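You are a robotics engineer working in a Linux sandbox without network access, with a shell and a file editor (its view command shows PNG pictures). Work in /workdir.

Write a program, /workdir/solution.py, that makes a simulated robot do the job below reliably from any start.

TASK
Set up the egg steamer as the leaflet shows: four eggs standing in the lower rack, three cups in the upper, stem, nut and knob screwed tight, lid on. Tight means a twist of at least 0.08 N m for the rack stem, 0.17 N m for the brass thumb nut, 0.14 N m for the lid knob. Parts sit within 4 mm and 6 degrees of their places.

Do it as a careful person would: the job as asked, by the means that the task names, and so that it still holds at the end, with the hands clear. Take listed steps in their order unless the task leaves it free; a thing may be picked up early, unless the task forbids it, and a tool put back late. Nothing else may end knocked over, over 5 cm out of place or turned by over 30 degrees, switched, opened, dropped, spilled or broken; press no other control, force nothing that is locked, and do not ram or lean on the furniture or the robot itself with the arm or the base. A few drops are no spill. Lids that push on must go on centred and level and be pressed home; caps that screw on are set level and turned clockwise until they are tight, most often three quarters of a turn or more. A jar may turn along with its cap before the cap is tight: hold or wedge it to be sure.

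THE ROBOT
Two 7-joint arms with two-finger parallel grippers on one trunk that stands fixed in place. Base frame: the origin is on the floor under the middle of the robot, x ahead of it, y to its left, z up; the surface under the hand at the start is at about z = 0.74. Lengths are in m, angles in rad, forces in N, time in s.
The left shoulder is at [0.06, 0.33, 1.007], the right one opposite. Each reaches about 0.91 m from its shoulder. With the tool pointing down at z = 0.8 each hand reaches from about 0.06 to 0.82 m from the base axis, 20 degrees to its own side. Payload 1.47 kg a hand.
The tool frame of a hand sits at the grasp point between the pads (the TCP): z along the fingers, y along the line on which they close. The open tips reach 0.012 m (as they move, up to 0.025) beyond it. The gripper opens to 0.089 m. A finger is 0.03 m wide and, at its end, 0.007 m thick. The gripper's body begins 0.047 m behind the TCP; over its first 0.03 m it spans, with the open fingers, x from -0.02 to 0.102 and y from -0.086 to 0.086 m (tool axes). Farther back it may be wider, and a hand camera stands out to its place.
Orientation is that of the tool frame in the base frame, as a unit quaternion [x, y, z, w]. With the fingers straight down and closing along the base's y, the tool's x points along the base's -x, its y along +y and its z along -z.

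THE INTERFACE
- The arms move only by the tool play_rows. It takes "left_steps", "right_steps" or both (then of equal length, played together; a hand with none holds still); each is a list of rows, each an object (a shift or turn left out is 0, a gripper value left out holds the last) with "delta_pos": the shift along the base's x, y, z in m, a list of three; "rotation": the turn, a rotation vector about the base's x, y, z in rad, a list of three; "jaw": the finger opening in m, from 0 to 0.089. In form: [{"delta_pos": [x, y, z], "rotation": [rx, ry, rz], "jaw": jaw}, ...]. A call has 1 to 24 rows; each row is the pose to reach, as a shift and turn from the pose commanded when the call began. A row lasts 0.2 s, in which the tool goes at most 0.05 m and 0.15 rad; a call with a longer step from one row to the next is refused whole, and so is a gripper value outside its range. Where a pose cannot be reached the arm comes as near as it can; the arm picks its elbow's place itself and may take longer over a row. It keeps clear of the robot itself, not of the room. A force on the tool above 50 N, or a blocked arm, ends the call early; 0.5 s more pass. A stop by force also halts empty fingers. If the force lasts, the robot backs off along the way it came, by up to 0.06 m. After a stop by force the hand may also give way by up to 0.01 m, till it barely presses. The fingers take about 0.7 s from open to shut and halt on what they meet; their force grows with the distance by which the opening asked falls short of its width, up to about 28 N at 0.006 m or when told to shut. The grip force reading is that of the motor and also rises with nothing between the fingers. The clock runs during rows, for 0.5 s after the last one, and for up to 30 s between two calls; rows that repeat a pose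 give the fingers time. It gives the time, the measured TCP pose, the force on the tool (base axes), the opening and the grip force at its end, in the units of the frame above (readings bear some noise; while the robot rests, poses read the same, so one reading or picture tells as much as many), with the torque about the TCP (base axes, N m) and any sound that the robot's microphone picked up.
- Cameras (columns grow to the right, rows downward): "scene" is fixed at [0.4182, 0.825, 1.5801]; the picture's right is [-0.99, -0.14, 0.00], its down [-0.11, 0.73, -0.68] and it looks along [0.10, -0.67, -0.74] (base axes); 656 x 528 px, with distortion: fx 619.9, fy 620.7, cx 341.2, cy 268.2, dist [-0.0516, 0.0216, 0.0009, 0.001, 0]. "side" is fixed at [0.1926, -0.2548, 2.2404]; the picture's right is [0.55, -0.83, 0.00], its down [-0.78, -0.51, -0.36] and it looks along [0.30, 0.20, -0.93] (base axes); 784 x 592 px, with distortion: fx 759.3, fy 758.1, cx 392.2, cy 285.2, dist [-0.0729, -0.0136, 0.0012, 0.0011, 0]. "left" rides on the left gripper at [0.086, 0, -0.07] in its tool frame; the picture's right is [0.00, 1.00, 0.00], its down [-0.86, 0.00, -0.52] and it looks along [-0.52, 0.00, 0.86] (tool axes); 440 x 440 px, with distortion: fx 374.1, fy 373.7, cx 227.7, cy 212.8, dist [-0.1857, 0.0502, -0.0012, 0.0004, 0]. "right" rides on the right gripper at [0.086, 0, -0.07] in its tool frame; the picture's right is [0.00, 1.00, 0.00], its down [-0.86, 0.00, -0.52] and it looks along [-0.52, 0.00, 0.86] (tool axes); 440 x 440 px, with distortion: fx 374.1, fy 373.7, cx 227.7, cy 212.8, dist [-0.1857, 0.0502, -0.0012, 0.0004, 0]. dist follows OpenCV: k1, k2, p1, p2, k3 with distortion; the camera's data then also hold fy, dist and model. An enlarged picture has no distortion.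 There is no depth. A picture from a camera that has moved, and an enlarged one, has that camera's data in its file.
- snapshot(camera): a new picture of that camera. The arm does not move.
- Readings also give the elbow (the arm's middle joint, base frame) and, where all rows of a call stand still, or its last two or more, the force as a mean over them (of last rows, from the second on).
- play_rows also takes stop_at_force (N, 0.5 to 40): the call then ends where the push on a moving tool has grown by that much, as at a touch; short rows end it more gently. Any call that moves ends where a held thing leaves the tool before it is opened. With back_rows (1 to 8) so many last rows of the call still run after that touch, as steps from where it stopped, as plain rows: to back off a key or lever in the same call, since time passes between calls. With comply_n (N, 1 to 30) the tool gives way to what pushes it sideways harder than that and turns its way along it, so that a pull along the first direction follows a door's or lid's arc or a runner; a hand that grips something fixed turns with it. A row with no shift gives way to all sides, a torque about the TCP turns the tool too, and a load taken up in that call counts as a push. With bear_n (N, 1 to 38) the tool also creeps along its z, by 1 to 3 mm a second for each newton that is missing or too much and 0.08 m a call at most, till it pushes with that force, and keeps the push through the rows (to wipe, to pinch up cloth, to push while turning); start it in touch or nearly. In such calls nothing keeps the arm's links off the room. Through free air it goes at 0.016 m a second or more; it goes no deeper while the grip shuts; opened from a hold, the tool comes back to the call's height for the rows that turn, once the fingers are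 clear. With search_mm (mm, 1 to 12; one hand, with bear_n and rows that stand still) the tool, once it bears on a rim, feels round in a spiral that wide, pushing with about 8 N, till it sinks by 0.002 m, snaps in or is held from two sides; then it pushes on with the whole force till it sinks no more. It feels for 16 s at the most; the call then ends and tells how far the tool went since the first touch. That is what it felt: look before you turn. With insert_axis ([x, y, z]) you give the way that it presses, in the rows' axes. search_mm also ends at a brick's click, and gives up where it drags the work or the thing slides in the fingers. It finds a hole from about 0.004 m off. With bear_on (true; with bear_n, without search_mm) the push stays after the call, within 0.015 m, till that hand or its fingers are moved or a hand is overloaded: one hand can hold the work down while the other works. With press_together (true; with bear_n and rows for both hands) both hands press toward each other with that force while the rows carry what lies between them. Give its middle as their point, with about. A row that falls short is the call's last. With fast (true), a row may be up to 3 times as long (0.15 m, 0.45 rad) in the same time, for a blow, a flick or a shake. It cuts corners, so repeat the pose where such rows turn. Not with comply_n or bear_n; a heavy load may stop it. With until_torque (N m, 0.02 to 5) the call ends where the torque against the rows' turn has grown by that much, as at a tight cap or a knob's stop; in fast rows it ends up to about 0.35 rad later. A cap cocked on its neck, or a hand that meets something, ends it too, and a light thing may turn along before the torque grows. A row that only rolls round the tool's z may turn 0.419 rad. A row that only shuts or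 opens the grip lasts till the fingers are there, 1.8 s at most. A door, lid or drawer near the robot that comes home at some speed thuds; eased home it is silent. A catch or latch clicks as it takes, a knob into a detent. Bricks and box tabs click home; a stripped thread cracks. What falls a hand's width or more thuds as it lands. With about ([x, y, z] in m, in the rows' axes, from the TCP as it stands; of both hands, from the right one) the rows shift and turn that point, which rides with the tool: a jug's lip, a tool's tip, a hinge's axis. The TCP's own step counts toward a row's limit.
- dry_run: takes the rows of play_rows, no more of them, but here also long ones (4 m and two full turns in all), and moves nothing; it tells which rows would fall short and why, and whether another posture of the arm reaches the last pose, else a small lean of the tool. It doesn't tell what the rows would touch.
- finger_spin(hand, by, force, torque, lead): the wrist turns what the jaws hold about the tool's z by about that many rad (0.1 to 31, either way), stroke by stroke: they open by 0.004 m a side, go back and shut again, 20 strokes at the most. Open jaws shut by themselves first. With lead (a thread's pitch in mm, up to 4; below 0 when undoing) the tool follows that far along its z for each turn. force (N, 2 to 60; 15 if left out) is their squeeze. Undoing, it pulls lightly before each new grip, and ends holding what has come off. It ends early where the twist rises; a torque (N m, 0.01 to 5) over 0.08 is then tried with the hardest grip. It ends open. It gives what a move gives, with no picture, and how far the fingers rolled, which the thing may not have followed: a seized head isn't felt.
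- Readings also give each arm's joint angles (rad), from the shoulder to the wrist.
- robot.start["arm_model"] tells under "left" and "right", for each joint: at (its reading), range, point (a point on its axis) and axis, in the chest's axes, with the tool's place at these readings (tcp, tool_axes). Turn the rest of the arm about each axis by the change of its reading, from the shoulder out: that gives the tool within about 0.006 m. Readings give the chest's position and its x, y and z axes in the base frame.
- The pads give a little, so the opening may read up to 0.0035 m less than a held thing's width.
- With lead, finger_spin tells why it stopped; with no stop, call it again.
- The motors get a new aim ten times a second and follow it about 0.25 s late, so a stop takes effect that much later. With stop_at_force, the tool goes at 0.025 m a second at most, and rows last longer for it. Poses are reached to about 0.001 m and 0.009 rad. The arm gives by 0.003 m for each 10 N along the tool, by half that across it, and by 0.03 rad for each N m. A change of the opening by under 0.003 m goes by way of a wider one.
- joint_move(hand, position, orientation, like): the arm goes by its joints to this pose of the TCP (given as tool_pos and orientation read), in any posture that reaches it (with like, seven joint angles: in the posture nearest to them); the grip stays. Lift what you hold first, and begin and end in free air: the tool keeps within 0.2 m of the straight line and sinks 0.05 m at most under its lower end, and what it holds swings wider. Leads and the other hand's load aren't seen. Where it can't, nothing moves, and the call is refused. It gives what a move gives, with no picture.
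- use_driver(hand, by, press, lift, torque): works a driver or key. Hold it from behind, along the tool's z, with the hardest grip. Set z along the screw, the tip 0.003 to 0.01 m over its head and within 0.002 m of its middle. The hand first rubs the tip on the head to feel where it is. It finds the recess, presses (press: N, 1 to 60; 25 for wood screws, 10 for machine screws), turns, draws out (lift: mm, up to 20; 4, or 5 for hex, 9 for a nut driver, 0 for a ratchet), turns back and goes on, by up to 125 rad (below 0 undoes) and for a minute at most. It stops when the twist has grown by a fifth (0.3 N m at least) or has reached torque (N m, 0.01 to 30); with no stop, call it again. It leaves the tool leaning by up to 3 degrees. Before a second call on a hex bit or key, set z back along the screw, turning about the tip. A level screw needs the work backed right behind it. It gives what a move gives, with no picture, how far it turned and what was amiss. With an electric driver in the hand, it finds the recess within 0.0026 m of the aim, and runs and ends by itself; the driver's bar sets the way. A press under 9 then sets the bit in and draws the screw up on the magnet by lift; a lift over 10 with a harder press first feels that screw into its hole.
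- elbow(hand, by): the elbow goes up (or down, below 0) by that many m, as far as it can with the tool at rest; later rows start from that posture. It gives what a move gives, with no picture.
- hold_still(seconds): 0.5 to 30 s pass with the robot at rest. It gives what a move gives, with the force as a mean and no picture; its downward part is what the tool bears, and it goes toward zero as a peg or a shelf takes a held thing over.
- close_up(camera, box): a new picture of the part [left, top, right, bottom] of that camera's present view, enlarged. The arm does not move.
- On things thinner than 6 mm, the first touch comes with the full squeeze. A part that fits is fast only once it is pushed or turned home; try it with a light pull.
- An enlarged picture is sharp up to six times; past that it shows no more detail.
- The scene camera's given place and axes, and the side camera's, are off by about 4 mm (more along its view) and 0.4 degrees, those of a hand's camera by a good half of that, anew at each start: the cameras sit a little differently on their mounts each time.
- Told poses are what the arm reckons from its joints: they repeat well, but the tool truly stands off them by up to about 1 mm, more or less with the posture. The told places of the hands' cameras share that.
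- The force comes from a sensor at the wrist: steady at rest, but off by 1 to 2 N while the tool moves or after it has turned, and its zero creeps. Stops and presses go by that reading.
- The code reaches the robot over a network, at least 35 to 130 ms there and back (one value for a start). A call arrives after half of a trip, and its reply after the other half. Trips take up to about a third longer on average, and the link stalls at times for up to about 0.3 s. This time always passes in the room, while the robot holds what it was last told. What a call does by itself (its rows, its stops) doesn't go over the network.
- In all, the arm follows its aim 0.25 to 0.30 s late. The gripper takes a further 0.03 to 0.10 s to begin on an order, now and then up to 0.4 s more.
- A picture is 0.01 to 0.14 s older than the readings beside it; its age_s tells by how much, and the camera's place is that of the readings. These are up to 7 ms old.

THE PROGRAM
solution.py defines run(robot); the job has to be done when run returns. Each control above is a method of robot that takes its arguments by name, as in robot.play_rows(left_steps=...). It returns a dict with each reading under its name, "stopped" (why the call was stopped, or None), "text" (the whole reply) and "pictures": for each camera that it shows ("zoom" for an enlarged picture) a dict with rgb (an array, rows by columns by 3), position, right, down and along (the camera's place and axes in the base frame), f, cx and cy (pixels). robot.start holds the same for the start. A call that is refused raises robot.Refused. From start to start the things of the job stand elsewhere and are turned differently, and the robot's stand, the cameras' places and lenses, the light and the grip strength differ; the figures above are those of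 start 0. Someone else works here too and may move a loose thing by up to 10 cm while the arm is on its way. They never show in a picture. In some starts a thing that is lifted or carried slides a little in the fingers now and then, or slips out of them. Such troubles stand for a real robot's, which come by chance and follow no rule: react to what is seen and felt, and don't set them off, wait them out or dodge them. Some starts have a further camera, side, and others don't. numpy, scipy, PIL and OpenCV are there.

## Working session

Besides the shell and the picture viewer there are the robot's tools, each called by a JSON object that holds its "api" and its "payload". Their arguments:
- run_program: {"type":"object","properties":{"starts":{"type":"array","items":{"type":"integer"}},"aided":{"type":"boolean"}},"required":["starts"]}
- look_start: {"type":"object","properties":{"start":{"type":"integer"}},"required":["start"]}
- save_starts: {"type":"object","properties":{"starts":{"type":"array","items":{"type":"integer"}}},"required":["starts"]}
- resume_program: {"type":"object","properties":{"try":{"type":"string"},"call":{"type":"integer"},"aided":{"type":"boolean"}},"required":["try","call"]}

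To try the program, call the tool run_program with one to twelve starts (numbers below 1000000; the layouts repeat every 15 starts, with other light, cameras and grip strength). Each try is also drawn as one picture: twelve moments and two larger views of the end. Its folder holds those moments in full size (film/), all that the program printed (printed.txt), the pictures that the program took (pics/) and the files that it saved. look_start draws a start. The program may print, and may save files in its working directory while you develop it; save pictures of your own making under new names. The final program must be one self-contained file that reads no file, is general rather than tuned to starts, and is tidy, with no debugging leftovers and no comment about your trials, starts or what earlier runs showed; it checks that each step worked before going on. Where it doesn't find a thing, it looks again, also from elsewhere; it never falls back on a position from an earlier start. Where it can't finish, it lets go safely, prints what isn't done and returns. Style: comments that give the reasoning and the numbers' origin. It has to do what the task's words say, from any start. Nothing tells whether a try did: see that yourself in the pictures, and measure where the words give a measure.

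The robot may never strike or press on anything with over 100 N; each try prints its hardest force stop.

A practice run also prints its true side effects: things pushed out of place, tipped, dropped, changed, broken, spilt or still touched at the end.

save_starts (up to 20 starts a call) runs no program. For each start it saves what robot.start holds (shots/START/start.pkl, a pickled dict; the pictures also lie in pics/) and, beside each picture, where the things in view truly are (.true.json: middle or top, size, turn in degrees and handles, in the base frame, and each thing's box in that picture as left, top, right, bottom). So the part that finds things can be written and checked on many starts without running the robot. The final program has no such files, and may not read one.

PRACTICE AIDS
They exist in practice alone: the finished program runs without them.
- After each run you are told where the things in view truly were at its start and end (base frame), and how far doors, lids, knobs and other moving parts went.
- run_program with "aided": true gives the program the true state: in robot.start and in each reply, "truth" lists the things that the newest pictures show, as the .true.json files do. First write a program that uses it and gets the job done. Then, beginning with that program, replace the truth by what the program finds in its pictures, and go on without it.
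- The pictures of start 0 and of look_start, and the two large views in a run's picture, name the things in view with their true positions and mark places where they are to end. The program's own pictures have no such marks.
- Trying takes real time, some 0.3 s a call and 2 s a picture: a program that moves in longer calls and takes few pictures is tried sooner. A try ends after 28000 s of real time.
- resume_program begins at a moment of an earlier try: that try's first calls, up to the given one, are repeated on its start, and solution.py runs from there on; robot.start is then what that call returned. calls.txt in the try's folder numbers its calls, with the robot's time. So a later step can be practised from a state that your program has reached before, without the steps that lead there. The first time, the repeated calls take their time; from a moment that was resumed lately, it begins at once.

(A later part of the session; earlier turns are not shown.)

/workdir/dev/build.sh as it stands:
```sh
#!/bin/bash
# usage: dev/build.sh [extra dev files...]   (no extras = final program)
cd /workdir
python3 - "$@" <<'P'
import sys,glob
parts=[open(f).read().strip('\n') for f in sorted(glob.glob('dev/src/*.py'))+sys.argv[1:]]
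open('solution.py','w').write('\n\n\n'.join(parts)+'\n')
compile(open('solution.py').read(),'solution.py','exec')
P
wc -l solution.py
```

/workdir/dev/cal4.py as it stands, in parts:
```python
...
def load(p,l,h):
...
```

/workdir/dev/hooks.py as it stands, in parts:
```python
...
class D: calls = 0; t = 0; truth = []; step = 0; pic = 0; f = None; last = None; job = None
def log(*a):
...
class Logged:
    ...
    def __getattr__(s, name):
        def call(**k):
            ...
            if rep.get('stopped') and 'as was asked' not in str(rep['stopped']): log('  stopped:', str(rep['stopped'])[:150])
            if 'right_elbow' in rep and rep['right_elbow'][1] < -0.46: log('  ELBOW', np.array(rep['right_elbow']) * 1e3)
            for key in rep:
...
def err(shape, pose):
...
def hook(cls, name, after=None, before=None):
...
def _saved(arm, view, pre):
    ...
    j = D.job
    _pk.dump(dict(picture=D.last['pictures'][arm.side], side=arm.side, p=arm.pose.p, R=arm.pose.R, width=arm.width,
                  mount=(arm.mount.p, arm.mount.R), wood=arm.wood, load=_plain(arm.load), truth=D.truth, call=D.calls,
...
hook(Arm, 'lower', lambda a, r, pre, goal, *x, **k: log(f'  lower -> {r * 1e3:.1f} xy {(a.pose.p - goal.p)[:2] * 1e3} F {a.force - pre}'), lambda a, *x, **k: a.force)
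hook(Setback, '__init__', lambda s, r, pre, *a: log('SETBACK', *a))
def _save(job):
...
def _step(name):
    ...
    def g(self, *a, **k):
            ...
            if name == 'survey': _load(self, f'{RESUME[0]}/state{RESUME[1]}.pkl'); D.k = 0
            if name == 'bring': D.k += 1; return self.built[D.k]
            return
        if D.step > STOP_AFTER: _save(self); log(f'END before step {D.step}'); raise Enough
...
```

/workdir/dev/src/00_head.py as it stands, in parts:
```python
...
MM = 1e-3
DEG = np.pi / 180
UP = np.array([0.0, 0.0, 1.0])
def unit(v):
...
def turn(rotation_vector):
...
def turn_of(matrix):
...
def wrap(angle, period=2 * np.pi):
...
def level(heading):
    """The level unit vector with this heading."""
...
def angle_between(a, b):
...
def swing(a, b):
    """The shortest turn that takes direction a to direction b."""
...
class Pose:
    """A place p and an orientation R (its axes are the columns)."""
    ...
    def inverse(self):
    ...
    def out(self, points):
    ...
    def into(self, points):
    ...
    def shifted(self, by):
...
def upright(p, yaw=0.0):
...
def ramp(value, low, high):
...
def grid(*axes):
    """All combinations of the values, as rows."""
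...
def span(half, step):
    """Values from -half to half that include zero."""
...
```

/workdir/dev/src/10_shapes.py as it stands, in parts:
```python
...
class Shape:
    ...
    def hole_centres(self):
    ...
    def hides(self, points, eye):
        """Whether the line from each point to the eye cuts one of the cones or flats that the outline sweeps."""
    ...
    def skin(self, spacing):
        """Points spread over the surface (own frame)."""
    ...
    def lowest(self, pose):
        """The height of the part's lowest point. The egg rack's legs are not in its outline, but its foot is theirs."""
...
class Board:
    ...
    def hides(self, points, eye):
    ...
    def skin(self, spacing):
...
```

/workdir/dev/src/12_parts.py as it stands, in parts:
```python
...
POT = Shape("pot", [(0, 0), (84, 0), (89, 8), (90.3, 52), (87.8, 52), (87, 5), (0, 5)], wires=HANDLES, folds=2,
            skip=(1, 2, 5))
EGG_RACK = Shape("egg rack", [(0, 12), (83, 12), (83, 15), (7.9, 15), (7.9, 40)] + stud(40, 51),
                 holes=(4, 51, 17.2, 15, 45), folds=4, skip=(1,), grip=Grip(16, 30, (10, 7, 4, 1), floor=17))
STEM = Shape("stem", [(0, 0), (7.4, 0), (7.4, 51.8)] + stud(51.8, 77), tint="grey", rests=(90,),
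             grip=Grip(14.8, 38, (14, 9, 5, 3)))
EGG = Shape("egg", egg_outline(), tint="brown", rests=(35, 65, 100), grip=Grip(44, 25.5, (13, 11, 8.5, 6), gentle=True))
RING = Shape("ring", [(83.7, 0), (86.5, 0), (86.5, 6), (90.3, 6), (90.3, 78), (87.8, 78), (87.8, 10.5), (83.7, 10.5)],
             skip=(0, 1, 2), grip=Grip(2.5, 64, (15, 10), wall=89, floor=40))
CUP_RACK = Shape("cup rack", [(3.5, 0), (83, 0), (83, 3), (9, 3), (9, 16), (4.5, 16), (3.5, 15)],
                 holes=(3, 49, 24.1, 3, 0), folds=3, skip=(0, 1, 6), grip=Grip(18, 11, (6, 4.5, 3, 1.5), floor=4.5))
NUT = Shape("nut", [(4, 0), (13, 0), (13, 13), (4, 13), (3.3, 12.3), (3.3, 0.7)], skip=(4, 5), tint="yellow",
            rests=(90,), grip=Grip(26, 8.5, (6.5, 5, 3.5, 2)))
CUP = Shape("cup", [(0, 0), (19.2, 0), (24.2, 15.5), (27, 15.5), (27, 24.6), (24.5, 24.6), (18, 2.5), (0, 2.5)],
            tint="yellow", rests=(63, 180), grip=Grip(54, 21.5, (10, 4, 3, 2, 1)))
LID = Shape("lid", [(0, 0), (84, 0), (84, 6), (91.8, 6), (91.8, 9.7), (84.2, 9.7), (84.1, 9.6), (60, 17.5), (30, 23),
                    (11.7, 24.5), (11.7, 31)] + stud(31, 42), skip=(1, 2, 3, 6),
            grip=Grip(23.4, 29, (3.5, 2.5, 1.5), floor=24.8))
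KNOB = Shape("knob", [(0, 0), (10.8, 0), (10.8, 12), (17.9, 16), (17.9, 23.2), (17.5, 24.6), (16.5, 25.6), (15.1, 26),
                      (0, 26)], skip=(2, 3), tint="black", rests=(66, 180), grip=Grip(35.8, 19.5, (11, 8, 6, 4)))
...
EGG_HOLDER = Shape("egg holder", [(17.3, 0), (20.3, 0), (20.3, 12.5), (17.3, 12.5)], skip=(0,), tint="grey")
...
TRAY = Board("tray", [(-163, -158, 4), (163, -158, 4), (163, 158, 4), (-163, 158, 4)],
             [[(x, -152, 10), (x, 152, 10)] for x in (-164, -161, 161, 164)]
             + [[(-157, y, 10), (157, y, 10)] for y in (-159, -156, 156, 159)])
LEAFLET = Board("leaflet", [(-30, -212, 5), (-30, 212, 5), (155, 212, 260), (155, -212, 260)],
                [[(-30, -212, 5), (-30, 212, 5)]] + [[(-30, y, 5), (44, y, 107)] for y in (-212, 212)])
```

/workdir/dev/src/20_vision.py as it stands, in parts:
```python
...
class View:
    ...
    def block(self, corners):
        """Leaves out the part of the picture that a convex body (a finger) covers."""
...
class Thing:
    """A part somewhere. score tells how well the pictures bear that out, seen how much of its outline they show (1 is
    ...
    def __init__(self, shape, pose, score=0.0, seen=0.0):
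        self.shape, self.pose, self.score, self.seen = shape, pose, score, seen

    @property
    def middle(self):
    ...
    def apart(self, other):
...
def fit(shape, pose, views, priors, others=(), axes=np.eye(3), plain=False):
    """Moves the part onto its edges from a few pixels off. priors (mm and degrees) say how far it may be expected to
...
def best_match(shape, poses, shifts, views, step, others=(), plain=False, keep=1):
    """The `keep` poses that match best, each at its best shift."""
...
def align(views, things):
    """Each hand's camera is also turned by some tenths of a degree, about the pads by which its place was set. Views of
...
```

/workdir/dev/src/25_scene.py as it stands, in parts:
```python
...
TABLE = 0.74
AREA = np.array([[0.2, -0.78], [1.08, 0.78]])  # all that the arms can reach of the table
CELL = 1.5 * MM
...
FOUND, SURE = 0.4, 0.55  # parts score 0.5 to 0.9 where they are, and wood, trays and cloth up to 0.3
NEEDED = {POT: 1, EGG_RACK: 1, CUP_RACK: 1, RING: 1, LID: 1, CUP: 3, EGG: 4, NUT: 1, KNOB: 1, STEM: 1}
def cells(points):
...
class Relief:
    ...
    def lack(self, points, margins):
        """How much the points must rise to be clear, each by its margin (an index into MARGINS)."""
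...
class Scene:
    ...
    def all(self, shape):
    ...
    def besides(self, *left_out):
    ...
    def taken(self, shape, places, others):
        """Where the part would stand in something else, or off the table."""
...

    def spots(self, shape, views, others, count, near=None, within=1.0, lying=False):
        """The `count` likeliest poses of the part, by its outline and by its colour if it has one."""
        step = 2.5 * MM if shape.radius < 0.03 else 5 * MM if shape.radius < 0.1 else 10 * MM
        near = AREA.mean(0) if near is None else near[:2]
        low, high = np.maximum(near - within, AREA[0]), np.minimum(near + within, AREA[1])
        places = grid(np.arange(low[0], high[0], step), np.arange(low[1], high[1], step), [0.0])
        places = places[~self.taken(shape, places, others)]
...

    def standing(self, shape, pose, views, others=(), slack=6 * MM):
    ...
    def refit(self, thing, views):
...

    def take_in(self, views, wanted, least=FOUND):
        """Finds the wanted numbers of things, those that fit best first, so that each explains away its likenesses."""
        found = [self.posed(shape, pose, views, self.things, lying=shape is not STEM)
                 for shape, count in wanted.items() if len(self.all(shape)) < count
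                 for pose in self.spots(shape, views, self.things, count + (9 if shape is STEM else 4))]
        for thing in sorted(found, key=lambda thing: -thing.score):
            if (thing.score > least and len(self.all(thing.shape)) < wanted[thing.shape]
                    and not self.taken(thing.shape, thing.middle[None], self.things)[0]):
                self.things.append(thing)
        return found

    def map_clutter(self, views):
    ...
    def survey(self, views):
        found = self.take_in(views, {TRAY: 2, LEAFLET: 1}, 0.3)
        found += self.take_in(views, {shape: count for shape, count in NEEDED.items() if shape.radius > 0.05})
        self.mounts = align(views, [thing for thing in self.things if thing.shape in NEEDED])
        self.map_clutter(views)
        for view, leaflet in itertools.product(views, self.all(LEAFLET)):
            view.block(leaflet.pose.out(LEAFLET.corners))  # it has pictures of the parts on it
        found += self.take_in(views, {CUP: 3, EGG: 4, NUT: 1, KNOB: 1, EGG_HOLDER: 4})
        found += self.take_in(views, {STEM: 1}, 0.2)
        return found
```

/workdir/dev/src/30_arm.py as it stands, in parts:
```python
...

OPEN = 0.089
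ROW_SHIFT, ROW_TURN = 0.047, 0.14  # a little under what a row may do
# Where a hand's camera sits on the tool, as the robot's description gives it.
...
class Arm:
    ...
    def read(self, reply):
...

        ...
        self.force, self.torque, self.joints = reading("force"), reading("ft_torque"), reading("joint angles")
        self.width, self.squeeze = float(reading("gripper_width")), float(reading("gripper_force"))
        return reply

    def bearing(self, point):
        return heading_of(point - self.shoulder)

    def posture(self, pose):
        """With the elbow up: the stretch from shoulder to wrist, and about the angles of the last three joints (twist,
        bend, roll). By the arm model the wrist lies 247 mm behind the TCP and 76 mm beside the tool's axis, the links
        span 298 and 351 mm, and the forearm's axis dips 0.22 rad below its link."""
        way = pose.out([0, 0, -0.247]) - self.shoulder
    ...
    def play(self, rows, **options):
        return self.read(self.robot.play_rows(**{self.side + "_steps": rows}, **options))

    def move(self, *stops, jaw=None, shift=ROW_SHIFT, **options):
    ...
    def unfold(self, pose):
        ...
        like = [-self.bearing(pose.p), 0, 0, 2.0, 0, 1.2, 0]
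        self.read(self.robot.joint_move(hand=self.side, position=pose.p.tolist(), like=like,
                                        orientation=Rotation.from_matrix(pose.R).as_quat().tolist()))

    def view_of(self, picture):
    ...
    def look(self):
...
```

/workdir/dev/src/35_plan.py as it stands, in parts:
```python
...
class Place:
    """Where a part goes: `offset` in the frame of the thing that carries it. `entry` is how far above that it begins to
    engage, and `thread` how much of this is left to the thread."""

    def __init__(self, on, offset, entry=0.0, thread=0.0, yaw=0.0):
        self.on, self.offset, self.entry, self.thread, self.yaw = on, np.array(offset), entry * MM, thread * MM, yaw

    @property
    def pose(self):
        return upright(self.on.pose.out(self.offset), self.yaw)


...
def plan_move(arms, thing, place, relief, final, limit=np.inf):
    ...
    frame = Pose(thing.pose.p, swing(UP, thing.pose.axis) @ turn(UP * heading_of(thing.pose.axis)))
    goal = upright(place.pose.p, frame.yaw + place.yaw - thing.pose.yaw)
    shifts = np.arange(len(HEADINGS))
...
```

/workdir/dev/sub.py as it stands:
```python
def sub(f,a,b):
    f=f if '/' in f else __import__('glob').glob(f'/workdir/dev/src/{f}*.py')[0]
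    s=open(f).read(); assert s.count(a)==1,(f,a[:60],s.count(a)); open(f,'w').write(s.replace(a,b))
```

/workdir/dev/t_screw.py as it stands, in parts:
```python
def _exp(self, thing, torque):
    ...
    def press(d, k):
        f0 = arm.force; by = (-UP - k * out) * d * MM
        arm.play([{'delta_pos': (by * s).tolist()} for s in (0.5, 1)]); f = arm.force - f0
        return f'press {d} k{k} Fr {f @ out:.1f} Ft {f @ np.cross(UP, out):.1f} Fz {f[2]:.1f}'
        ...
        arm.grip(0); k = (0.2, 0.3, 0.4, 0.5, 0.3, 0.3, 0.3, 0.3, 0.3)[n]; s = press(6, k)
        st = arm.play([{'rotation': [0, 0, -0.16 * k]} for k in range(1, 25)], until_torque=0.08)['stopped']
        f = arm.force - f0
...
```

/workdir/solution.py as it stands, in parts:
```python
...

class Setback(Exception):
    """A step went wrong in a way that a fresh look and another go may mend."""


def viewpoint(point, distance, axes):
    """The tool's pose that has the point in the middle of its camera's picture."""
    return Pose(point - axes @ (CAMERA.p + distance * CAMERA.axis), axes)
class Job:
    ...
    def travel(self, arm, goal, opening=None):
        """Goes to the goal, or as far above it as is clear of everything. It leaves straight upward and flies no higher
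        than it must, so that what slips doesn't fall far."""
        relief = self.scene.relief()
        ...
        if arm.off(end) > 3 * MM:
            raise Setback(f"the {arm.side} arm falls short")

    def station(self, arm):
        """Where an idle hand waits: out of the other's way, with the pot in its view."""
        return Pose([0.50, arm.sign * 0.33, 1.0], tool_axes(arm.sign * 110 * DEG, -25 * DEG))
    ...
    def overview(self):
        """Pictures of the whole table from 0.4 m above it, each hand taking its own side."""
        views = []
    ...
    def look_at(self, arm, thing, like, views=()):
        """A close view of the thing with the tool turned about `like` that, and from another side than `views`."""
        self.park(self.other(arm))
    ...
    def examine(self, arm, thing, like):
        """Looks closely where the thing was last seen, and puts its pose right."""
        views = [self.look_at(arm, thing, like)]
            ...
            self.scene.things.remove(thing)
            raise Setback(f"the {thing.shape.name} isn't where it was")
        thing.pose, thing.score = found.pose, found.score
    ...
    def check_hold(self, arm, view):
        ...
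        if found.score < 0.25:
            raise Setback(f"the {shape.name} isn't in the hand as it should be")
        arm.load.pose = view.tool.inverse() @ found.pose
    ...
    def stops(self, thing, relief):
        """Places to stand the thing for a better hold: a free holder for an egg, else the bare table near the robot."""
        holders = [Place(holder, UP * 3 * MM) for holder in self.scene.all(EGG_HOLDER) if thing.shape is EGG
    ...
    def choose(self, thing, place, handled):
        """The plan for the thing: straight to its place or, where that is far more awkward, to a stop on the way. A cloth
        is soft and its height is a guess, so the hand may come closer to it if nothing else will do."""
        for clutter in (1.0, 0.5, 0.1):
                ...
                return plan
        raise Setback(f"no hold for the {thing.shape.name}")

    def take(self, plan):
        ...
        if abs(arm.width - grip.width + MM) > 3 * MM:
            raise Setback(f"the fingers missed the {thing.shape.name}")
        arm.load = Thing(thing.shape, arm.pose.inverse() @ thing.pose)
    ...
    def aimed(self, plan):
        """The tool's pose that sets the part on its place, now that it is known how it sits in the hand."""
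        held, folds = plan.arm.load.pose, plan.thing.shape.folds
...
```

```bash
cd /workdir
cat > /tmp/edit1.py <<'E'
import sys; sys.path.insert(0,'/workdir/dev')
from sub import sub
# ---- arm
sub('30','''OPEN = 0.089
''','''class Setback(Exception):
    """A step went wrong in a way that a fresh look and another go may mend."""


OPEN = 0.089
''')
sub('30','''        self.width, self.squeeze = float(reading("gripper_width")), float(reading("gripper_force"))
        return reply
''','''        self.width, self.squeeze = float(reading("gripper_width")), float(reading("gripper_force"))
        self.elbow = reading("elbow")
        return reply

    def call(self, control, **arguments):
        try:
            return self.read(getattr(self.robot, control)(**arguments))
        except self.robot.Refused as refusal:
            raise Setback(f"{control} was refused: {refusal}") from refusal
''')
sub('30','''        return self.read(self.robot.play_rows(**{self.side + "_steps": rows}, **options))
''','''        return self.call("play_rows", **{self.side + "_steps": rows}, **options)
''')
sub('30','''        self.read(self.robot.joint_move(hand=self.side, position=pose.p.tolist(), like=like,
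                                        orientation=Rotation.from_matrix(pose.R).as_quat().tolist()))
''','''        self.call("joint_move", hand=self.side, position=pose.p.tolist(), like=like,
                  orientation=Rotation.from_matrix(pose.R).as_quat().tolist())

    def raise_elbow(self):
        """Turns of the hand swing the elbow aside, where it stays, and more turns would take it to the wall."""
        aside = (self.elbow - self.shoulder) @ level(self.bearing(self.pose.out([0, 0, -0.247])) + np.pi / 2)
        if abs(aside) > 0.07:
            self.call("elbow", hand=self.side, by=0.2)

    def holds_on(self):
        """Whether the opening is that of the load. The pads give by up to 3.5 mm, and nothing is thinner than the ring."""
        width = self.load.shape.grip.width
        return max(width - 3.5 * MM, 1 * MM) < self.width < width + 3 * MM
''')
# ---- plan
sub('35','''    """Where a part goes: `offset` in the frame of the thing that carries it. `entry` is how far above that it begins to
    engage, and `thread` how much of this is left to the thread."""

    def __init__(self, on, offset, entry=0.0, thread=0.0, yaw=0.0):
        self.on, self.offset, self.entry, self.thread, self.yaw = on, np.array(offset), entry * MM, thread * MM, yaw

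    @property
    def pose(self):
        return upright(self.on.pose.out(self.offset), self.yaw)
''','''    """Where a part goes: `offset` in the frame of the thing that it is `on`, turned like that or like `facing`. `entry`
    is how many mm higher it begins to engage, and `thread` how many of these are left to the thread."""

    def __init__(self, on, offset, entry=0.0, thread=0.0, facing=None):
        self.on, self.offset, self.facing = on, np.array(offset), facing or on
        self.entry, self.thread = entry * MM, thread * MM

    @property
    def pose(self):
        return upright(self.on.pose.out(self.offset), self.facing.pose.yaw)
''')
sub('35','frame.yaw + place.yaw - thing.pose.yaw','frame.yaw + place.pose.yaw - thing.pose.yaw')
# ---- scene
sub('25','''    def take_in(self, views, wanted, least=FOUND):
        """Finds the wanted numbers of things, those that fit best first, so that each explains away its likenesses."""
        found = [self.posed(shape, pose, views, self.things, lying=shape is not STEM)
                 for shape, count in wanted.items() if len(self.all(shape)) < count
                 for pose in self.spots(shape, views, self.things, count + (9 if shape is STEM else 4))]
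        for thing in sorted(found, key=lambda thing: -thing.score):
            if (thing.score > least and len(self.all(thing.shape)) < wanted[thing.shape]
                    and not self.taken(thing.shape, thing.middle[None], self.things)[0]):
                self.things.append(thing)
        return found
''','''    def take_in(self, views, wanted, least=FOUND, near=None, lying=False):
        """Finds the wanted numbers of things, those that fit best first, so that each explains away its likenesses."""
        for view, leaflet in itertools.product(views, self.all(LEAFLET)):
            view.block(leaflet.pose.out(LEAFLET.corners))  # it has pictures of the parts on it
        found = [self.posed(shape, pose, views, self.things, lying=lying or shape is not STEM)
                 for shape, count in wanted.items() if len(self.all(shape)) < count
                 for pose in self.spots(shape, views, self.things, count + (9 if shape is STEM else 4), near, lying)]
        for thing in sorted(found, key=lambda thing: -thing.score):
            if (thing.score > least and len(self.all(thing.shape)) < wanted[thing.shape]
                    and not self.taken(thing.shape, thing.middle[None], self.things)[0]):
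                self.things.append(thing)
''')
sub('25','''        found = self.take_in(views, {TRAY: 2, LEAFLET: 1}, 0.3)
        found += self.take_in(views, {shape: count for shape, count in NEEDED.items() if shape.radius > 0.05})
        self.mounts = align(views, [thing for thing in self.things if thing.shape in NEEDED])
        self.map_clutter(views)
        for view, leaflet in itertools.product(views, self.all(LEAFLET)):
            view.block(leaflet.pose.out(LEAFLET.corners))  # it has pictures of the parts on it
        found += self.take_in(views, {CUP: 3, EGG: 4, NUT: 1, KNOB: 1, EGG_HOLDER: 4})
        found += self.take_in(views, {STEM: 1}, 0.2)
        return found''','''        """Takes in the whole table. Gives the corrected mounts of the cameras."""
        self.take_in(views, {TRAY: 2, LEAFLET: 1}, 0.3)
        self.take_in(views, {shape: count for shape, count in NEEDED.items() if shape.radius > 0.05})
        mounts = align(views, [thing for thing in self.things if thing.shape in NEEDED])
        self.map_clutter(views)
        self.take_in(views, {CUP: 3, EGG: 4, NUT: 1, KNOB: 1, EGG_HOLDER: 4})
        self.take_in(views, {STEM: 1}, 0.2)  # it is only some pixels wide from there, and a close look will tell
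        return mounts''')
sub('25','''count, near=None, within=1.0, lying=False):
        """The `count` likeliest poses of the part, by its outline and by its colour if it has one."""''','''count, near=None, lying=False):
        """The `count` likeliest poses of the part, by its outline and by its colour if it has one: anywhere, or within
        16 cm of a point."""''')
sub('25','''        near = AREA.mean(0) if near is None else near[:2]
        low, high = np.maximum(near - within, AREA[0]), np.minimum(near + within, AREA[1])
''','''        low, high = AREA if near is None else np.clip(near[:2] + [[-0.16], [0.16]], *AREA)
''')
E
python3 /tmp/edit1.py
cat > dev/src/40_job.py <<'E'
# ---------------------------------------------------------------------------------------------------------------
# The job.
# ---------------------------------------------------------------------------------------------------------------

CRUISE = TABLE + 0.09  # above the tallest loose thing, wherever someone may have put it
# A chamfer takes a part from about 1.5 mm off, so these tries leave no gap out to 5 mm.
POKES = [np.zeros(3)] + [radius * MM * level(heading * DEG) for radius, step in ((2, 60), (4, 40))
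                         for heading in np.arange(0, 360, step)]
TIGHT = {STEM: 0.08, NUT: 0.17, KNOB: 0.14}


def viewpoint(point, distance, axes):
    """The tool's pose that has the point in the middle of its camera's picture."""
    return Pose(point - axes @ (CAMERA.p + distance * CAMERA.axis), axes)


class Job:
    def __init__(self, robot):
        self.arms = [Arm(robot, side) for side in ("left", "right")]
        for arm in self.arms:
            arm.calibrate(robot.start["pictures"][arm.side])
        self.scene = Scene()
        self.built = []  # the pot, and all that has its place in it
        self.tight = []
        self.lost = {}  # for a kind of part: the one that has gone missing, as it was last seen

    # Moving -----------------------------------------------------------------------------------------------------

    def carried(self, arm, opening):
        """Points on the hand and its load, in the tool's frame."""
        points = hand_points(round(arm.width, 2), round(opening, 2))[0]
        return np.vstack([points, arm.load.pose.out(arm.load.shape.skin(0.01))]) if arm.load else points

    def go(self, arm, *stops, **options):
        stopped = arm.move(*stops, **options)
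        if stopped:
            raise Setback(stopped)

    def travel(self, arm, goal, opening=None):
        """Goes to the goal, or as far above it as is clear of everything. It leaves straight upward and flies no higher
        than it must, so that what slips doesn't fall far."""
        relief, points = self.scene.relief(), self.carried(arm, opening or arm.width)
        path = [arm.pose] + arm.paced(arm.pose, goal, 0.04)
        needed = np.array([pose.p[2] + relief.lack(pose.out(points), WIDE) for pose in path])
        for k, pose in enumerate(path):
            if min(np.linalg.norm((pose.p - end.p)[:2]) for end in (arm.pose, goal)) > 0.06:
                needed[k] = max(needed[k], pose.p[2] + CRUISE - pose.out(points)[:, 2].min())
        end = goal.shifted(UP * max(needed[-1] - goal.p[2], 0))
        needed = np.max([needed, np.r_[needed[1:], 0], np.r_[0, needed[:-1]]], 0)
        needed = np.minimum(np.maximum.accumulate(needed), np.maximum.accumulate(needed[::-1])[::-1])
        path = [pose.shifted(UP * max(height - pose.p[2], 0)) for pose, height in zip(path, needed)]
        arm.parked = False
        if path[0].p[2] > arm.pose.p[2] + 3 * MM:
            self.go(arm, path[0], shift=0.02)
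        self.go(arm, *path[1:], end, jaw=opening)
        arm.raise_elbow()
        if arm.off(end) > 3 * MM:
            self.go(arm, end)
        if arm.off(end) > 3 * MM:
            raise Setback(f"the {arm.side} arm falls short")

    def station(self, arm):
        """Where an idle hand waits: out of the other's way, with the pot in its view."""
        return Pose([0.50, arm.sign * 0.33, 1.0], tool_axes(arm.sign * 110 * DEG, -25 * DEG))

    def other(self, arm):
        return self.arms[1 - self.arms.index(arm)]

    def park(self, arm):
        if not arm.parked:
            self.travel(arm, self.station(arm), OPEN)
            if abs(arm.joints[2]) > 1.5 or arm.joints[5] < 0:  # the shoulder or the wrist has gone over
                arm.unfold(self.station(arm))
            arm.parked = True

    # Looking ----------------------------------------------------------------------------------------------------

    def overview(self, shift=0.0):
        """Pictures of the whole table from 0.4 m above it, each hand taking its own side."""
        views = []
        for arm in self.arms:
            for k, (x, y, lean) in enumerate(((0.50, 0.45, 22), (0.62, 0.42, 43), (0.62, 0.14, 43), (0.50, 0.09, 22),
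                                              (0.54, 0.27, 22))):
                pose = Pose([x + shift, arm.sign * (y - shift), 1.075], tool_axes(0, lean * DEG))
                if k == 0 and not arm.parked:
                    arm.unfold(pose)
                else:
                    self.go(arm, pose, jaw=OPEN)
                views.append(arm.look())
            self.go(arm, self.station(arm))
            arm.parked = True
            views.append(arm.look())
        return views

    def survey(self):
        views = self.overview()
        mounts = self.scene.survey(views)
        for arm in self.arms:
            arm.mount = mounts[arm.side]
            arm.wood = np.median([view.wood for view in views if view.side == arm.side], 0)
        pot = self.find(POT)
        pot.pose = upright(pot.pose.p, wrap(pot.pose.yaw, np.pi))
        self.built.append(pot)

    def look_at(self, arm, thing, like, views=(), distance=None):
        """A close view of the thing with the tool turned about `like` that, and from another side than `views`."""
        self.park(self.other(arm))
        relief, shape, points = self.scene.relief(), thing.shape, self.carried(arm, OPEN)
        others = [other for other in self.scene.besides(thing) if other.apart(thing) < 0.2]
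        top = thing.pose.out(shape.skin(shape.radius / 2))
        top = top[top[:, 2] > thing.middle[2]]

        def cost(pose):
            sight = pose.R @ CAMERA.axis
            alike = sum(10 * ramp(-angle_between(sight, view.camera.axis), -40 * DEG, -20 * DEG) for view in views)
            return 0.3 * strain(arm, pose) + np.linalg.norm(turn_of(pose.R @ like.T)) + alike

        def hindrance(pose):
            hidden = np.any([other.shape.hides(other.pose.into(top), other.pose.into(pose.out(CAMERA.p)))
                             for other in others], 0) if shape.radius < 0.05 else 0
            return 4 * np.mean(hidden) + max(relief.lack(pose.out(points), WIDE), 0) / 0.01

        poses = [viewpoint(thing.middle, distance or 0.15 + 1.3 * shape.radius, tool_axes(heading, lean * DEG))
                 for heading in HEADINGS for lean in (0, 15, 30, 45)]
        poses = sorted(((cost(pose), pose) for pose in poses), key=lambda pair: pair[0])[:24]
        self.travel(arm, min(poses, key=lambda pair: pair[0] + hindrance(pair[1]))[1], OPEN)
        return arm.look()

    def look_round(self, thing):
        """Two views of all that lies within some 15 cm of the thing."""
        arm = self.arms[int(thing.middle[1] < 0)]
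        views = []
        for _ in range(2):
            views.append(self.look_at(arm, thing, tool_axes(arm.bearing(thing.middle), STRAIGHT_DOWN), views, 0.34))
        return views

    def find(self, shape):
        """A loose part of this kind. One that has gone missing is sought where it was last seen, then everywhere."""
        wanted = {shape: NEEDED[shape]}
        if shape in self.lost:
            lost = self.lost.pop(shape)
            self.scene.take_in(self.look_round(lost), wanted, near=lost.middle, lying=True)
        for shift in (0.04, -0.03, None):
            loose = [thing for thing in self.scene.all(shape) if thing not in self.built]
            if loose:
                return min(loose, key=lambda thing: thing.pose.tilt + sum(map(thing.apart, self.built[:1])))
            if shift is None:
                raise Setback(f"the {shape.name} is nowhere to be seen")
            for arm in self.arms if self.built else ():
                self.park(arm)
            self.scene.take_in(self.overview(shift), wanted, 0.25, lying=True)

    def lose(self, thing):
        self.lost[thing.shape] = thing
        self.scene.things = self.scene.besides(thing)

    def follow_pot(self):
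        """Finds the pot again after someone has moved it. What is in it has gone along."""
        pot, views = self.built[0], self.look_round(self.built[0])
        found = max((self.scene.standing(POT, pose, views) for pose in self.scene.spots(POT, views, [], 4, pot.middle)),
                    key=lambda thing: thing.score, default=Thing(POT, pot.pose))
        if found.score > FOUND:
            moved = upright(found.pose.p, pot.pose.yaw + wrap(found.pose.yaw - pot.pose.yaw, np.pi)) @ pot.pose.inverse()
            for thing in self.built:
                thing.pose = moved @ thing.pose

    def examine(self, arm, thing, like):
        """Looks closely where the thing was last seen, and puts its pose right."""
        views = [self.look_at(arm, thing, like)]
        found = self.scene.refit(thing, views)
        if thing.shape is EGG or found.pose.tilt > 10 * DEG or found.score < SURE:
            views.append(self.look_at(arm, thing, like, views))
            found = self.scene.refit(thing, views)
        if found.score < FOUND:
            self.follow_pot() if thing in self.built else self.lose(thing)
            raise Setback(f"the {thing.shape.name} isn't where it was")
        thing.pose, thing.score = found.pose, found.score
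        return views

    def check_hold(self, arm, view):
        """The pads centre a part between them, so the picture has only to tell where it sits along them. It shows
        that well across the line of sight, and badly along it, so that is left alone unless the part has slid."""
        shape, pose, axes = arm.load.shape, view.tool @ arm.load.pose, view.tool.R
        sight = unit((arm.load.pose.out([0, 0, shape.grip.height]) - CAMERA.p) * [1, 0, 1])
        across = axes @ np.transpose([np.cross([0, 1, 0], sight), [0, 1, 0], sight])
        found = fit(shape, pose, [view], (1.5, 0.7, 0, 0.5, 0.7, 0.5), axes=across)
        shifts = grid(span(6 * MM, 1.5 * MM), [0.0], np.arange(-3, 15.1, 1.5) * MM) @ axes.T
        poses = [pose.turned(turn(axes[:, 1] * angle), view.tool.p) for angle in span(12 * DEG, 4 * DEG)]
        slid = max((fit(shape, pose, [view], (2, 1, 2, 1.5, 4, 1.5), axes=axes)
                    for pose in [pose] + best_match(shape, poses, shifts, [view], 1.5 * MM, keep=2)),
                   key=lambda thing: thing.score)
        found = slid if slid.score > found.score + 0.1 else found
        if found.score < 0.25:
            raise Setback(f"the {shape.name} isn't in the hand as it should be")
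        arm.load.pose = view.tool.inverse() @ found.pose

    def sits(self, arm, thing, place):
        """Looks whether the part is on its place, with a third of the task's 4 mm and 6 degrees to spare."""
        views, shape = self.examine(arm, thing, arm.pose.R), thing.shape
        if shape.radius > 0.05:
            thing.pose = fit(shape, thing.pose, views, (2, 2, 1, 2, 2, 1), self.scene.besides(thing)).pose
            self.recheck(place.on, views)
        off = np.linalg.norm((thing.middle - place.pose.out(shape.middle))[:2])
        turned = abs(wrap(thing.pose.yaw - place.pose.yaw, 2 * np.pi / shape.folds)) if shape.folds else 0
        return off < 2.7 * MM and max(thing.pose.tilt, turned) < 4 * DEG

    def recheck(self, thing, views, held=()):
        """Puts right, by a millimetre or two, a thing that the views show in part."""
        found = fit(thing.shape, thing.pose, views, (2, 2, 0, 0, 0, 1), self.scene.besides(thing) + list(held))
        if found.score > FOUND:
            thing.pose = found.pose

    # Handling ---------------------------------------------------------------------------------------------------

    def stops(self, thing, relief):
        """Places to stand the thing for a better hold: a free holder for an egg, else the bare table near the robot."""
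        holders = [Place(holder, UP * 3 * MM) for holder in self.scene.all(EGG_HOLDER) if thing.shape is EGG
                   and all(egg.apart(holder) > 0.03 for egg in self.scene.all(EGG))]
        bare = (relief.heights < TABLE + MM) & self.scene.known
        clear = cv2.distanceTransform(bare.astype(np.uint8), cv2.DIST_L2, 3) * CELL - thing.shape.radius
        spots = grid(np.arange(0.34, 0.7, 0.01), span(0.5, 0.01), [TABLE])
        spots = spots[clear[cells(spots)] > 0.015]
        merit = np.minimum(clear[cells(spots)], 0.05) - 0.05 * np.linalg.norm(spots - self.built[0].pose.p, axis=1)
        merit -= 0.02 * np.linalg.norm(spots - thing.middle, axis=1)
        return holders + [Place(Thing(None, Pose(spot)), np.zeros(3)) for spot in spots[np.argsort(-merit)[:1]]]

    def choose(self, thing, place, handled):
        """The plan for the thing: straight to its place or, where that is far more awkward, to a stop on the way. A cloth
        is soft and its height is a guess, so the hand may come closer to it if nothing else will do."""
        for clutter in (1.0, 0.5, 0.1):
            relief = self.scene.relief([thing], clutter)
            plan = plan_move(self.arms, thing, place, relief, True)
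            if not plan or (plan.cost > 6 and not handled):
                for stop in self.stops(thing, relief):
                    better = plan_move(self.arms, thing, stop, relief, False, plan.cost - 3.5 if plan else np.inf)
                    if better:
                        return better
            if plan:
                return plan
        raise Setback(f"no hold for the {thing.shape.name}")

    def take(self, plan):
        """An egg is squeezed by asking for 5 mm less than it reads, which gives about 11 N."""
        arm, thing, grip = plan.arm, plan.thing, plan.thing.shape.grip
        self.park(self.other(arm))
        self.travel(arm, plan.take, plan.take_opening)
        self.go(arm, plan.take, stop_at_force=3)
        arm.grip(grip.width - 6.5 * MM if grip.gentle else 0)
        arm.load = Thing(thing.shape, arm.pose.inverse() @ thing.pose)
        if not arm.holds_on():
            arm.load = None
            arm.grip(max(plan.take_opening, arm.width + 4 * MM))
            raise Setback(f"the fingers missed the {thing.shape.name}")
        self.scene.things.remove(thing)

    def aimed(self, plan):
        """The tool's pose that sets the part on its place, now that it is known how it sits in the hand."""
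        held, folds = plan.arm.load.pose, plan.thing.shape.folds
        pose = plan.put @ held
        pose = pose.turned(swing(pose.axis, plan.aim.axis))
        if folds:
            pose = pose.turned(turn(UP * wrap(plan.place.pose.yaw - pose.yaw, 2 * np.pi / folds)))
        return Pose(plan.place.pose.p + plan.rest, pose.R) @ held.inverse()

    def put(self, plan):
        """Sets the part down by feel. Where it lands on a rim or a stud, it is lifted and tried again a little aside:
        sliding it about would drag the loose racks along."""
        arm, thing, place = plan.arm, plan.thing, plan.place
        self.travel(arm, plan.put.shifted(UP * (place.entry + 0.035)))
        view = arm.look()
        self.check_hold(arm, view)
        if place.on.shape:
            self.recheck(place.on, [view], [Thing(thing.shape, view.tool @ arm.load.pose)])
        tool = self.aimed(plan)
        for aside in POKES if place.entry else POKES[:1]:
            self.go(arm, Pose([*(tool.p + aside)[:2], arm.pose.p[2]], tool.R))
            height = arm.lower(tool.shifted(aside), place.entry, 2.5 if thing.shape.grip.gentle else 4)
            if place.thread + 2.5 * MM < height < place.entry - 1 * MM:  # on the chamfer, or rubbing
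                height = arm.lower(tool.shifted(aside), place.entry, 6)
            if not arm.holds_on():
                raise Setback(f"the {thing.shape.name} has slipped")
            if height < place.thread + 3 * MM:
                return self.release(plan, place.pose.p[2] + plan.rest[2] + place.thread)
            self.go(arm, arm.pose.shifted(UP * max(place.entry + 3 * MM - height, 4 * MM)))
        raise Setback(f"the {thing.shape.name} doesn't go down")

    def release(self, plan, height):
        arm, thing = plan.arm, plan.thing
        pose = arm.pose @ arm.load.pose
        arm.grip(plan.put_opening)
        thing.pose, arm.load = Pose([*pose.p[:2], height], pose.R), None
        self.scene.things.append(thing)

    def set_down(self, arm):
        """Stands what the hand still holds on a free spot. What it has lost will be sought."""
        thing, relief, plans = Thing(arm.load.shape, arm.pose @ arm.load.pose), self.scene.relief(), []
        if not arm.holds_on():
            arm.load = None
            return self.lose(thing)
        righted = thing.pose.turned(swing(thing.pose.axis, UP)) if thing.pose.tilt < 30 * DEG else thing.pose
        for stop in self.stops(thing, relief):
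            pose = righted.shifted(stop.pose.p - [*righted.p[:2], thing.shape.lowest(righted)])
            tools = [pose.turned(turn(UP * heading)) @ arm.load.pose.inverse() for heading in HEADINGS]
            cost, gaps = costs([arm], tools, thing.shape.grip.width, relief)
            k = cost.argmin()
            plans.append(Plan(cost[0, k], arm, thing, stop, (arm.pose, tools[k]), (0, gaps[k])))
        self.put(min(plans, key=lambda plan: plan.cost))

    def recover(self):
        for arm in self.arms:
            if arm.load:
                self.set_down(arm)

    def bring(self, shape, place):
        """Brings a part to its place, by way of a stop if need be, and again if it doesn't sit right."""
        thing, handled, doubt = None, False, shape.radius > 0.05  # a large part hides its place from the camera
        for _ in range(7):
            try:
                self.recover()
                if thing not in self.scene.things:
                    thing = self.find(shape)
                plan = self.choose(thing, place, handled)
                if doubt:
                    self.examine(plan.arm, place.on, plan.put.R)
                self.examine(plan.arm, thing, plan.take.R)
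                plan = self.choose(thing, place, handled)
                self.take(plan)
                self.put(plan)
                handled = True
                if plan.place is place and self.sits(plan.arm, thing, place):
                    thing.place = place
                    self.built.append(thing)
                    return thing
            except Setback as setback:
                print("Trying again:", setback)
                doubt = True
        raise Setback(f"the {shape.name} can't be brought to its place")

    # Screwing ---------------------------------------------------------------------------------------------------

    def press(self, arm, newtons):
        """Pressing on a part keeps its base from turning along. The arm is springy: aiming 1 mm too low pushes with
        1.15 N, and pushes straight down if the aim also lies a third of that nearer to the shoulder."""
        way = (-UP - level(arm.bearing(arm.pose.p)) / 3) * newtons / 1.15 * MM
        arm.play([{"delta_pos": (way * share).tolist()} for share in (0.5, 1)])

    def run_down(self, arm, start, opening):
        """Turns the part down its thread till the twist rises, in strokes of 220 degrees. A thread is three turns long,
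        and may take one more to catch. It runs at under 0.03 N m, and the sensor's zero drifts by 0.05 in a stroke."""
        for _ in range(8):
            self.go(arm, start)
            arm.grip(0)
            self.press(arm, 7)
            stopped = arm.play([{"rotation": [0, 0, -0.16 * k]} for k in range(1, 25)], until_torque=0.08)["stopped"]
            if not stopped:
                self.press(arm, -7)
            arm.grip(opening)
            if stopped:
                return

    def tighten(self, arm, start, opening, aim, newtons):
        """Turns on in steps of 4 degrees till the twist reaches the aim or stops growing. Gives the twist, read against
        the sensor's zero in the same posture."""
        self.go(arm, start)
        zero, twists = arm.torque[2], []
        arm.grip(0)
        self.press(arm, newtons)
        while len(twists) < 25 and max(twists, default=0) < aim + zero and (len(twists) < 7 or np.argmax(twists) > len(twists) - 7):
            arm.play([{"rotation": [0, 0, -0.035]}, {"rotation": [0, 0, -0.07]}])
            twists.append(arm.torque[2])
        self.press(arm, -newtons)
        arm.grip(opening)
        return max(twists) - arm.torque[2]

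    def straighten(self, arm, part, tool, opening):
        """Lifts what the part is screwed to just clear by it, and sets it down on its place."""
        base = part.place.on
        tool = tool.shifted((base.pose.p - tool.p) * [1, 1, 0])
        self.travel(arm, tool, opening)
        self.go(arm, tool, stop_at_force=3)
        arm.grip(0)
        yaw = wrap(base.place.pose.yaw - base.pose.yaw, 2 * np.pi / base.shape.folds) if base.shape.folds else 0
        shift = (self.built[0].pose.p - base.pose.p) * [1, 1, 0]
        goal = tool.turned(turn(UP * yaw)).shifted(shift)
        self.go(arm, tool.shifted(UP * 7 * MM), goal.shifted(UP * 7 * MM), shift=2 * MM)
        arm.lower(goal, 0, 3)
        arm.grip(opening)
        base.pose = base.pose.turned(turn(UP * yaw)).shifted(shift)

    def screw(self, part):
        """Screws the part to half as much again as the task asks, or till the pads slip on it."""
        shape, base, pot = part.shape, part.place.on, self.built[0]
        hold, opening = holds(shape, [0.0])[0][2], shape.grip.width + 14 * MM

        def tool(arm, roll):
            """On the pot's axis, as the part works its way onto the axis that it is turned about."""
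            return upright([*pot.pose.p[:2], part.place.pose.p[2]], arm.bearing(pot.pose.p) + roll) @ hold

        arm = min(self.arms, key=lambda arm: strain(arm, tool(arm, 0)) + 0.5 * arm.parked)
        self.examine(arm, pot, tool(arm, 0).R)
        self.travel(arm, tool(arm, 1.9), opening)
        self.go(arm, tool(arm, 1.9), stop_at_force=4)
        self.run_down(arm, tool(arm, 1.9), opening)
        for newtons in (8, 10, 13):
            if self.tighten(arm, tool(arm, 0.8), opening, 1.5 * TIGHT[shape], newtons) > 1.2 * TIGHT[shape]:
                break
        else:
            raise Setback(f"the {shape.name} doesn't get tight")
        for _ in range(2):
            if self.sits(arm, base, base.place):
                break
            self.straighten(arm, part, tool(arm, 0), opening)
        part.pose = part.place.pose
        self.tight.append(shape)

    def assemble(self):
        """The leaflet's steps. The heights follow from the parts' outlines; an egg sinks 9.6 mm into its hole."""
        pot = self.built[0]
        rack = self.bring(EGG_RACK, Place(pot, UP * 5 * MM))
        stem = self.bring(STEM, Place(rack, UP * 40.5 * MM, entry=11, thread=3))
        self.screw(stem)
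        for hole in EGG_RACK.hole_centres():
            self.bring(EGG, Place(rack, hole - UP * 9.6 * MM))
        ring = self.bring(RING, Place(pot, UP * 46 * MM, entry=6))
        upper = self.bring(CUP_RACK, Place(stem, UP * 51.8 * MM, entry=25, facing=pot))
        self.screw(self.bring(NUT, Place(upper, UP * 16 * MM, entry=9, thread=3)))
        for hole in CUP_RACK.hole_centres():
            self.bring(CUP, Place(upper, hole - UP * 15.5 * MM))
        lid = self.bring(LID, Place(ring, UP * 72 * MM, entry=6))
        self.screw(self.bring(KNOB, Place(lid, UP * 31 * MM, entry=11, thread=3)))


def run(robot):
    job = Job(robot)
    job.survey()
    job.assemble()
    for arm in job.arms:
        job.park(arm)
E
python3 - <<'E'
import sys; sys.path.insert(0,'/workdir/dev')
from sub import sub
sub('20','''        self.shape, self.pose, self.score, self.seen = shape, pose, score, seen
''','''        self.shape, self.pose, self.score, self.seen = shape, pose, score, seen
        self.place = None  # in the steamer, once it is there
''')
H='/workdir/dev/hooks.py'
sub(H,"""hook(Setback,""","""def _sat(j, r, pre, arm, t, place):
    log(f'  sits {r} off {(t.middle - place.pose.out(t.shape.middle)) * 1e3} yaw {np.degrees(wrap(t.pose.yaw - place.pose.yaw, 2 * np.pi / max(t.shape.folds, 1))) * bool(t.shape.folds):.1f}', err(t.shape, t.pose))
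hook(Job, 'sits', _sat)
hook(Job, 'find', lambda j, r, pre, sh: pre and log('  found', sh.name, f's{r.score:.2f}', err(sh, r.pose)), lambda j, sh: sh in j.lost)
hook(Job, 'straighten', None, lambda j, *a: log('  straighten'))
hook(Job, 'set_down', None, lambda j, arm: log(f'  set_down w{arm.width * 1e3:.1f}'))
hook(Job, 'follow_pot', lambda j, r, pre: log('  follow_pot', err(POT, j.built[0].pose)))
hook(Job, 'run_down', lambda j, r, pre, arm, *a: log(f'  run_down {(D.calls - pre) / 6:.1f} strokes, roll {arm.roll(arm.pose):.2f}'), lambda j, *a: D.calls)
def _tw(j, arm, *a): D.tw = []; return arm.torque[2]
hook(Arm, 'play', lambda a, r, pre, *x, **k: hasattr(D, 'tw') and D.tw.append(round(a.torque[2] * 100)))
hook(Job, 'tighten', lambda j, r, pre, arm, s, o, aim, n: log(f'  tighten {n}N -> {r:.2f}', *D.tw), _tw)
hook(Arm, 'unfold', None, lambda a, p: D.step > 1 and log('  unfold', a.side, a.joints))
hook(Setback,""")
sub(H,"""            if name == 'bring': D.k += 1; return self.built[D.k]
""","""            if name == 'bring': D.k += 1; self.built[D.k].place = a[1]; return self.built[D.k]
""")
sub(H,"rep['right_elbow'][1] < -0.46","rep['right_elbow'][1] < -0.48")
E
dev/build.sh dev/hooks.py
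```

```text
1708 solution.py
```

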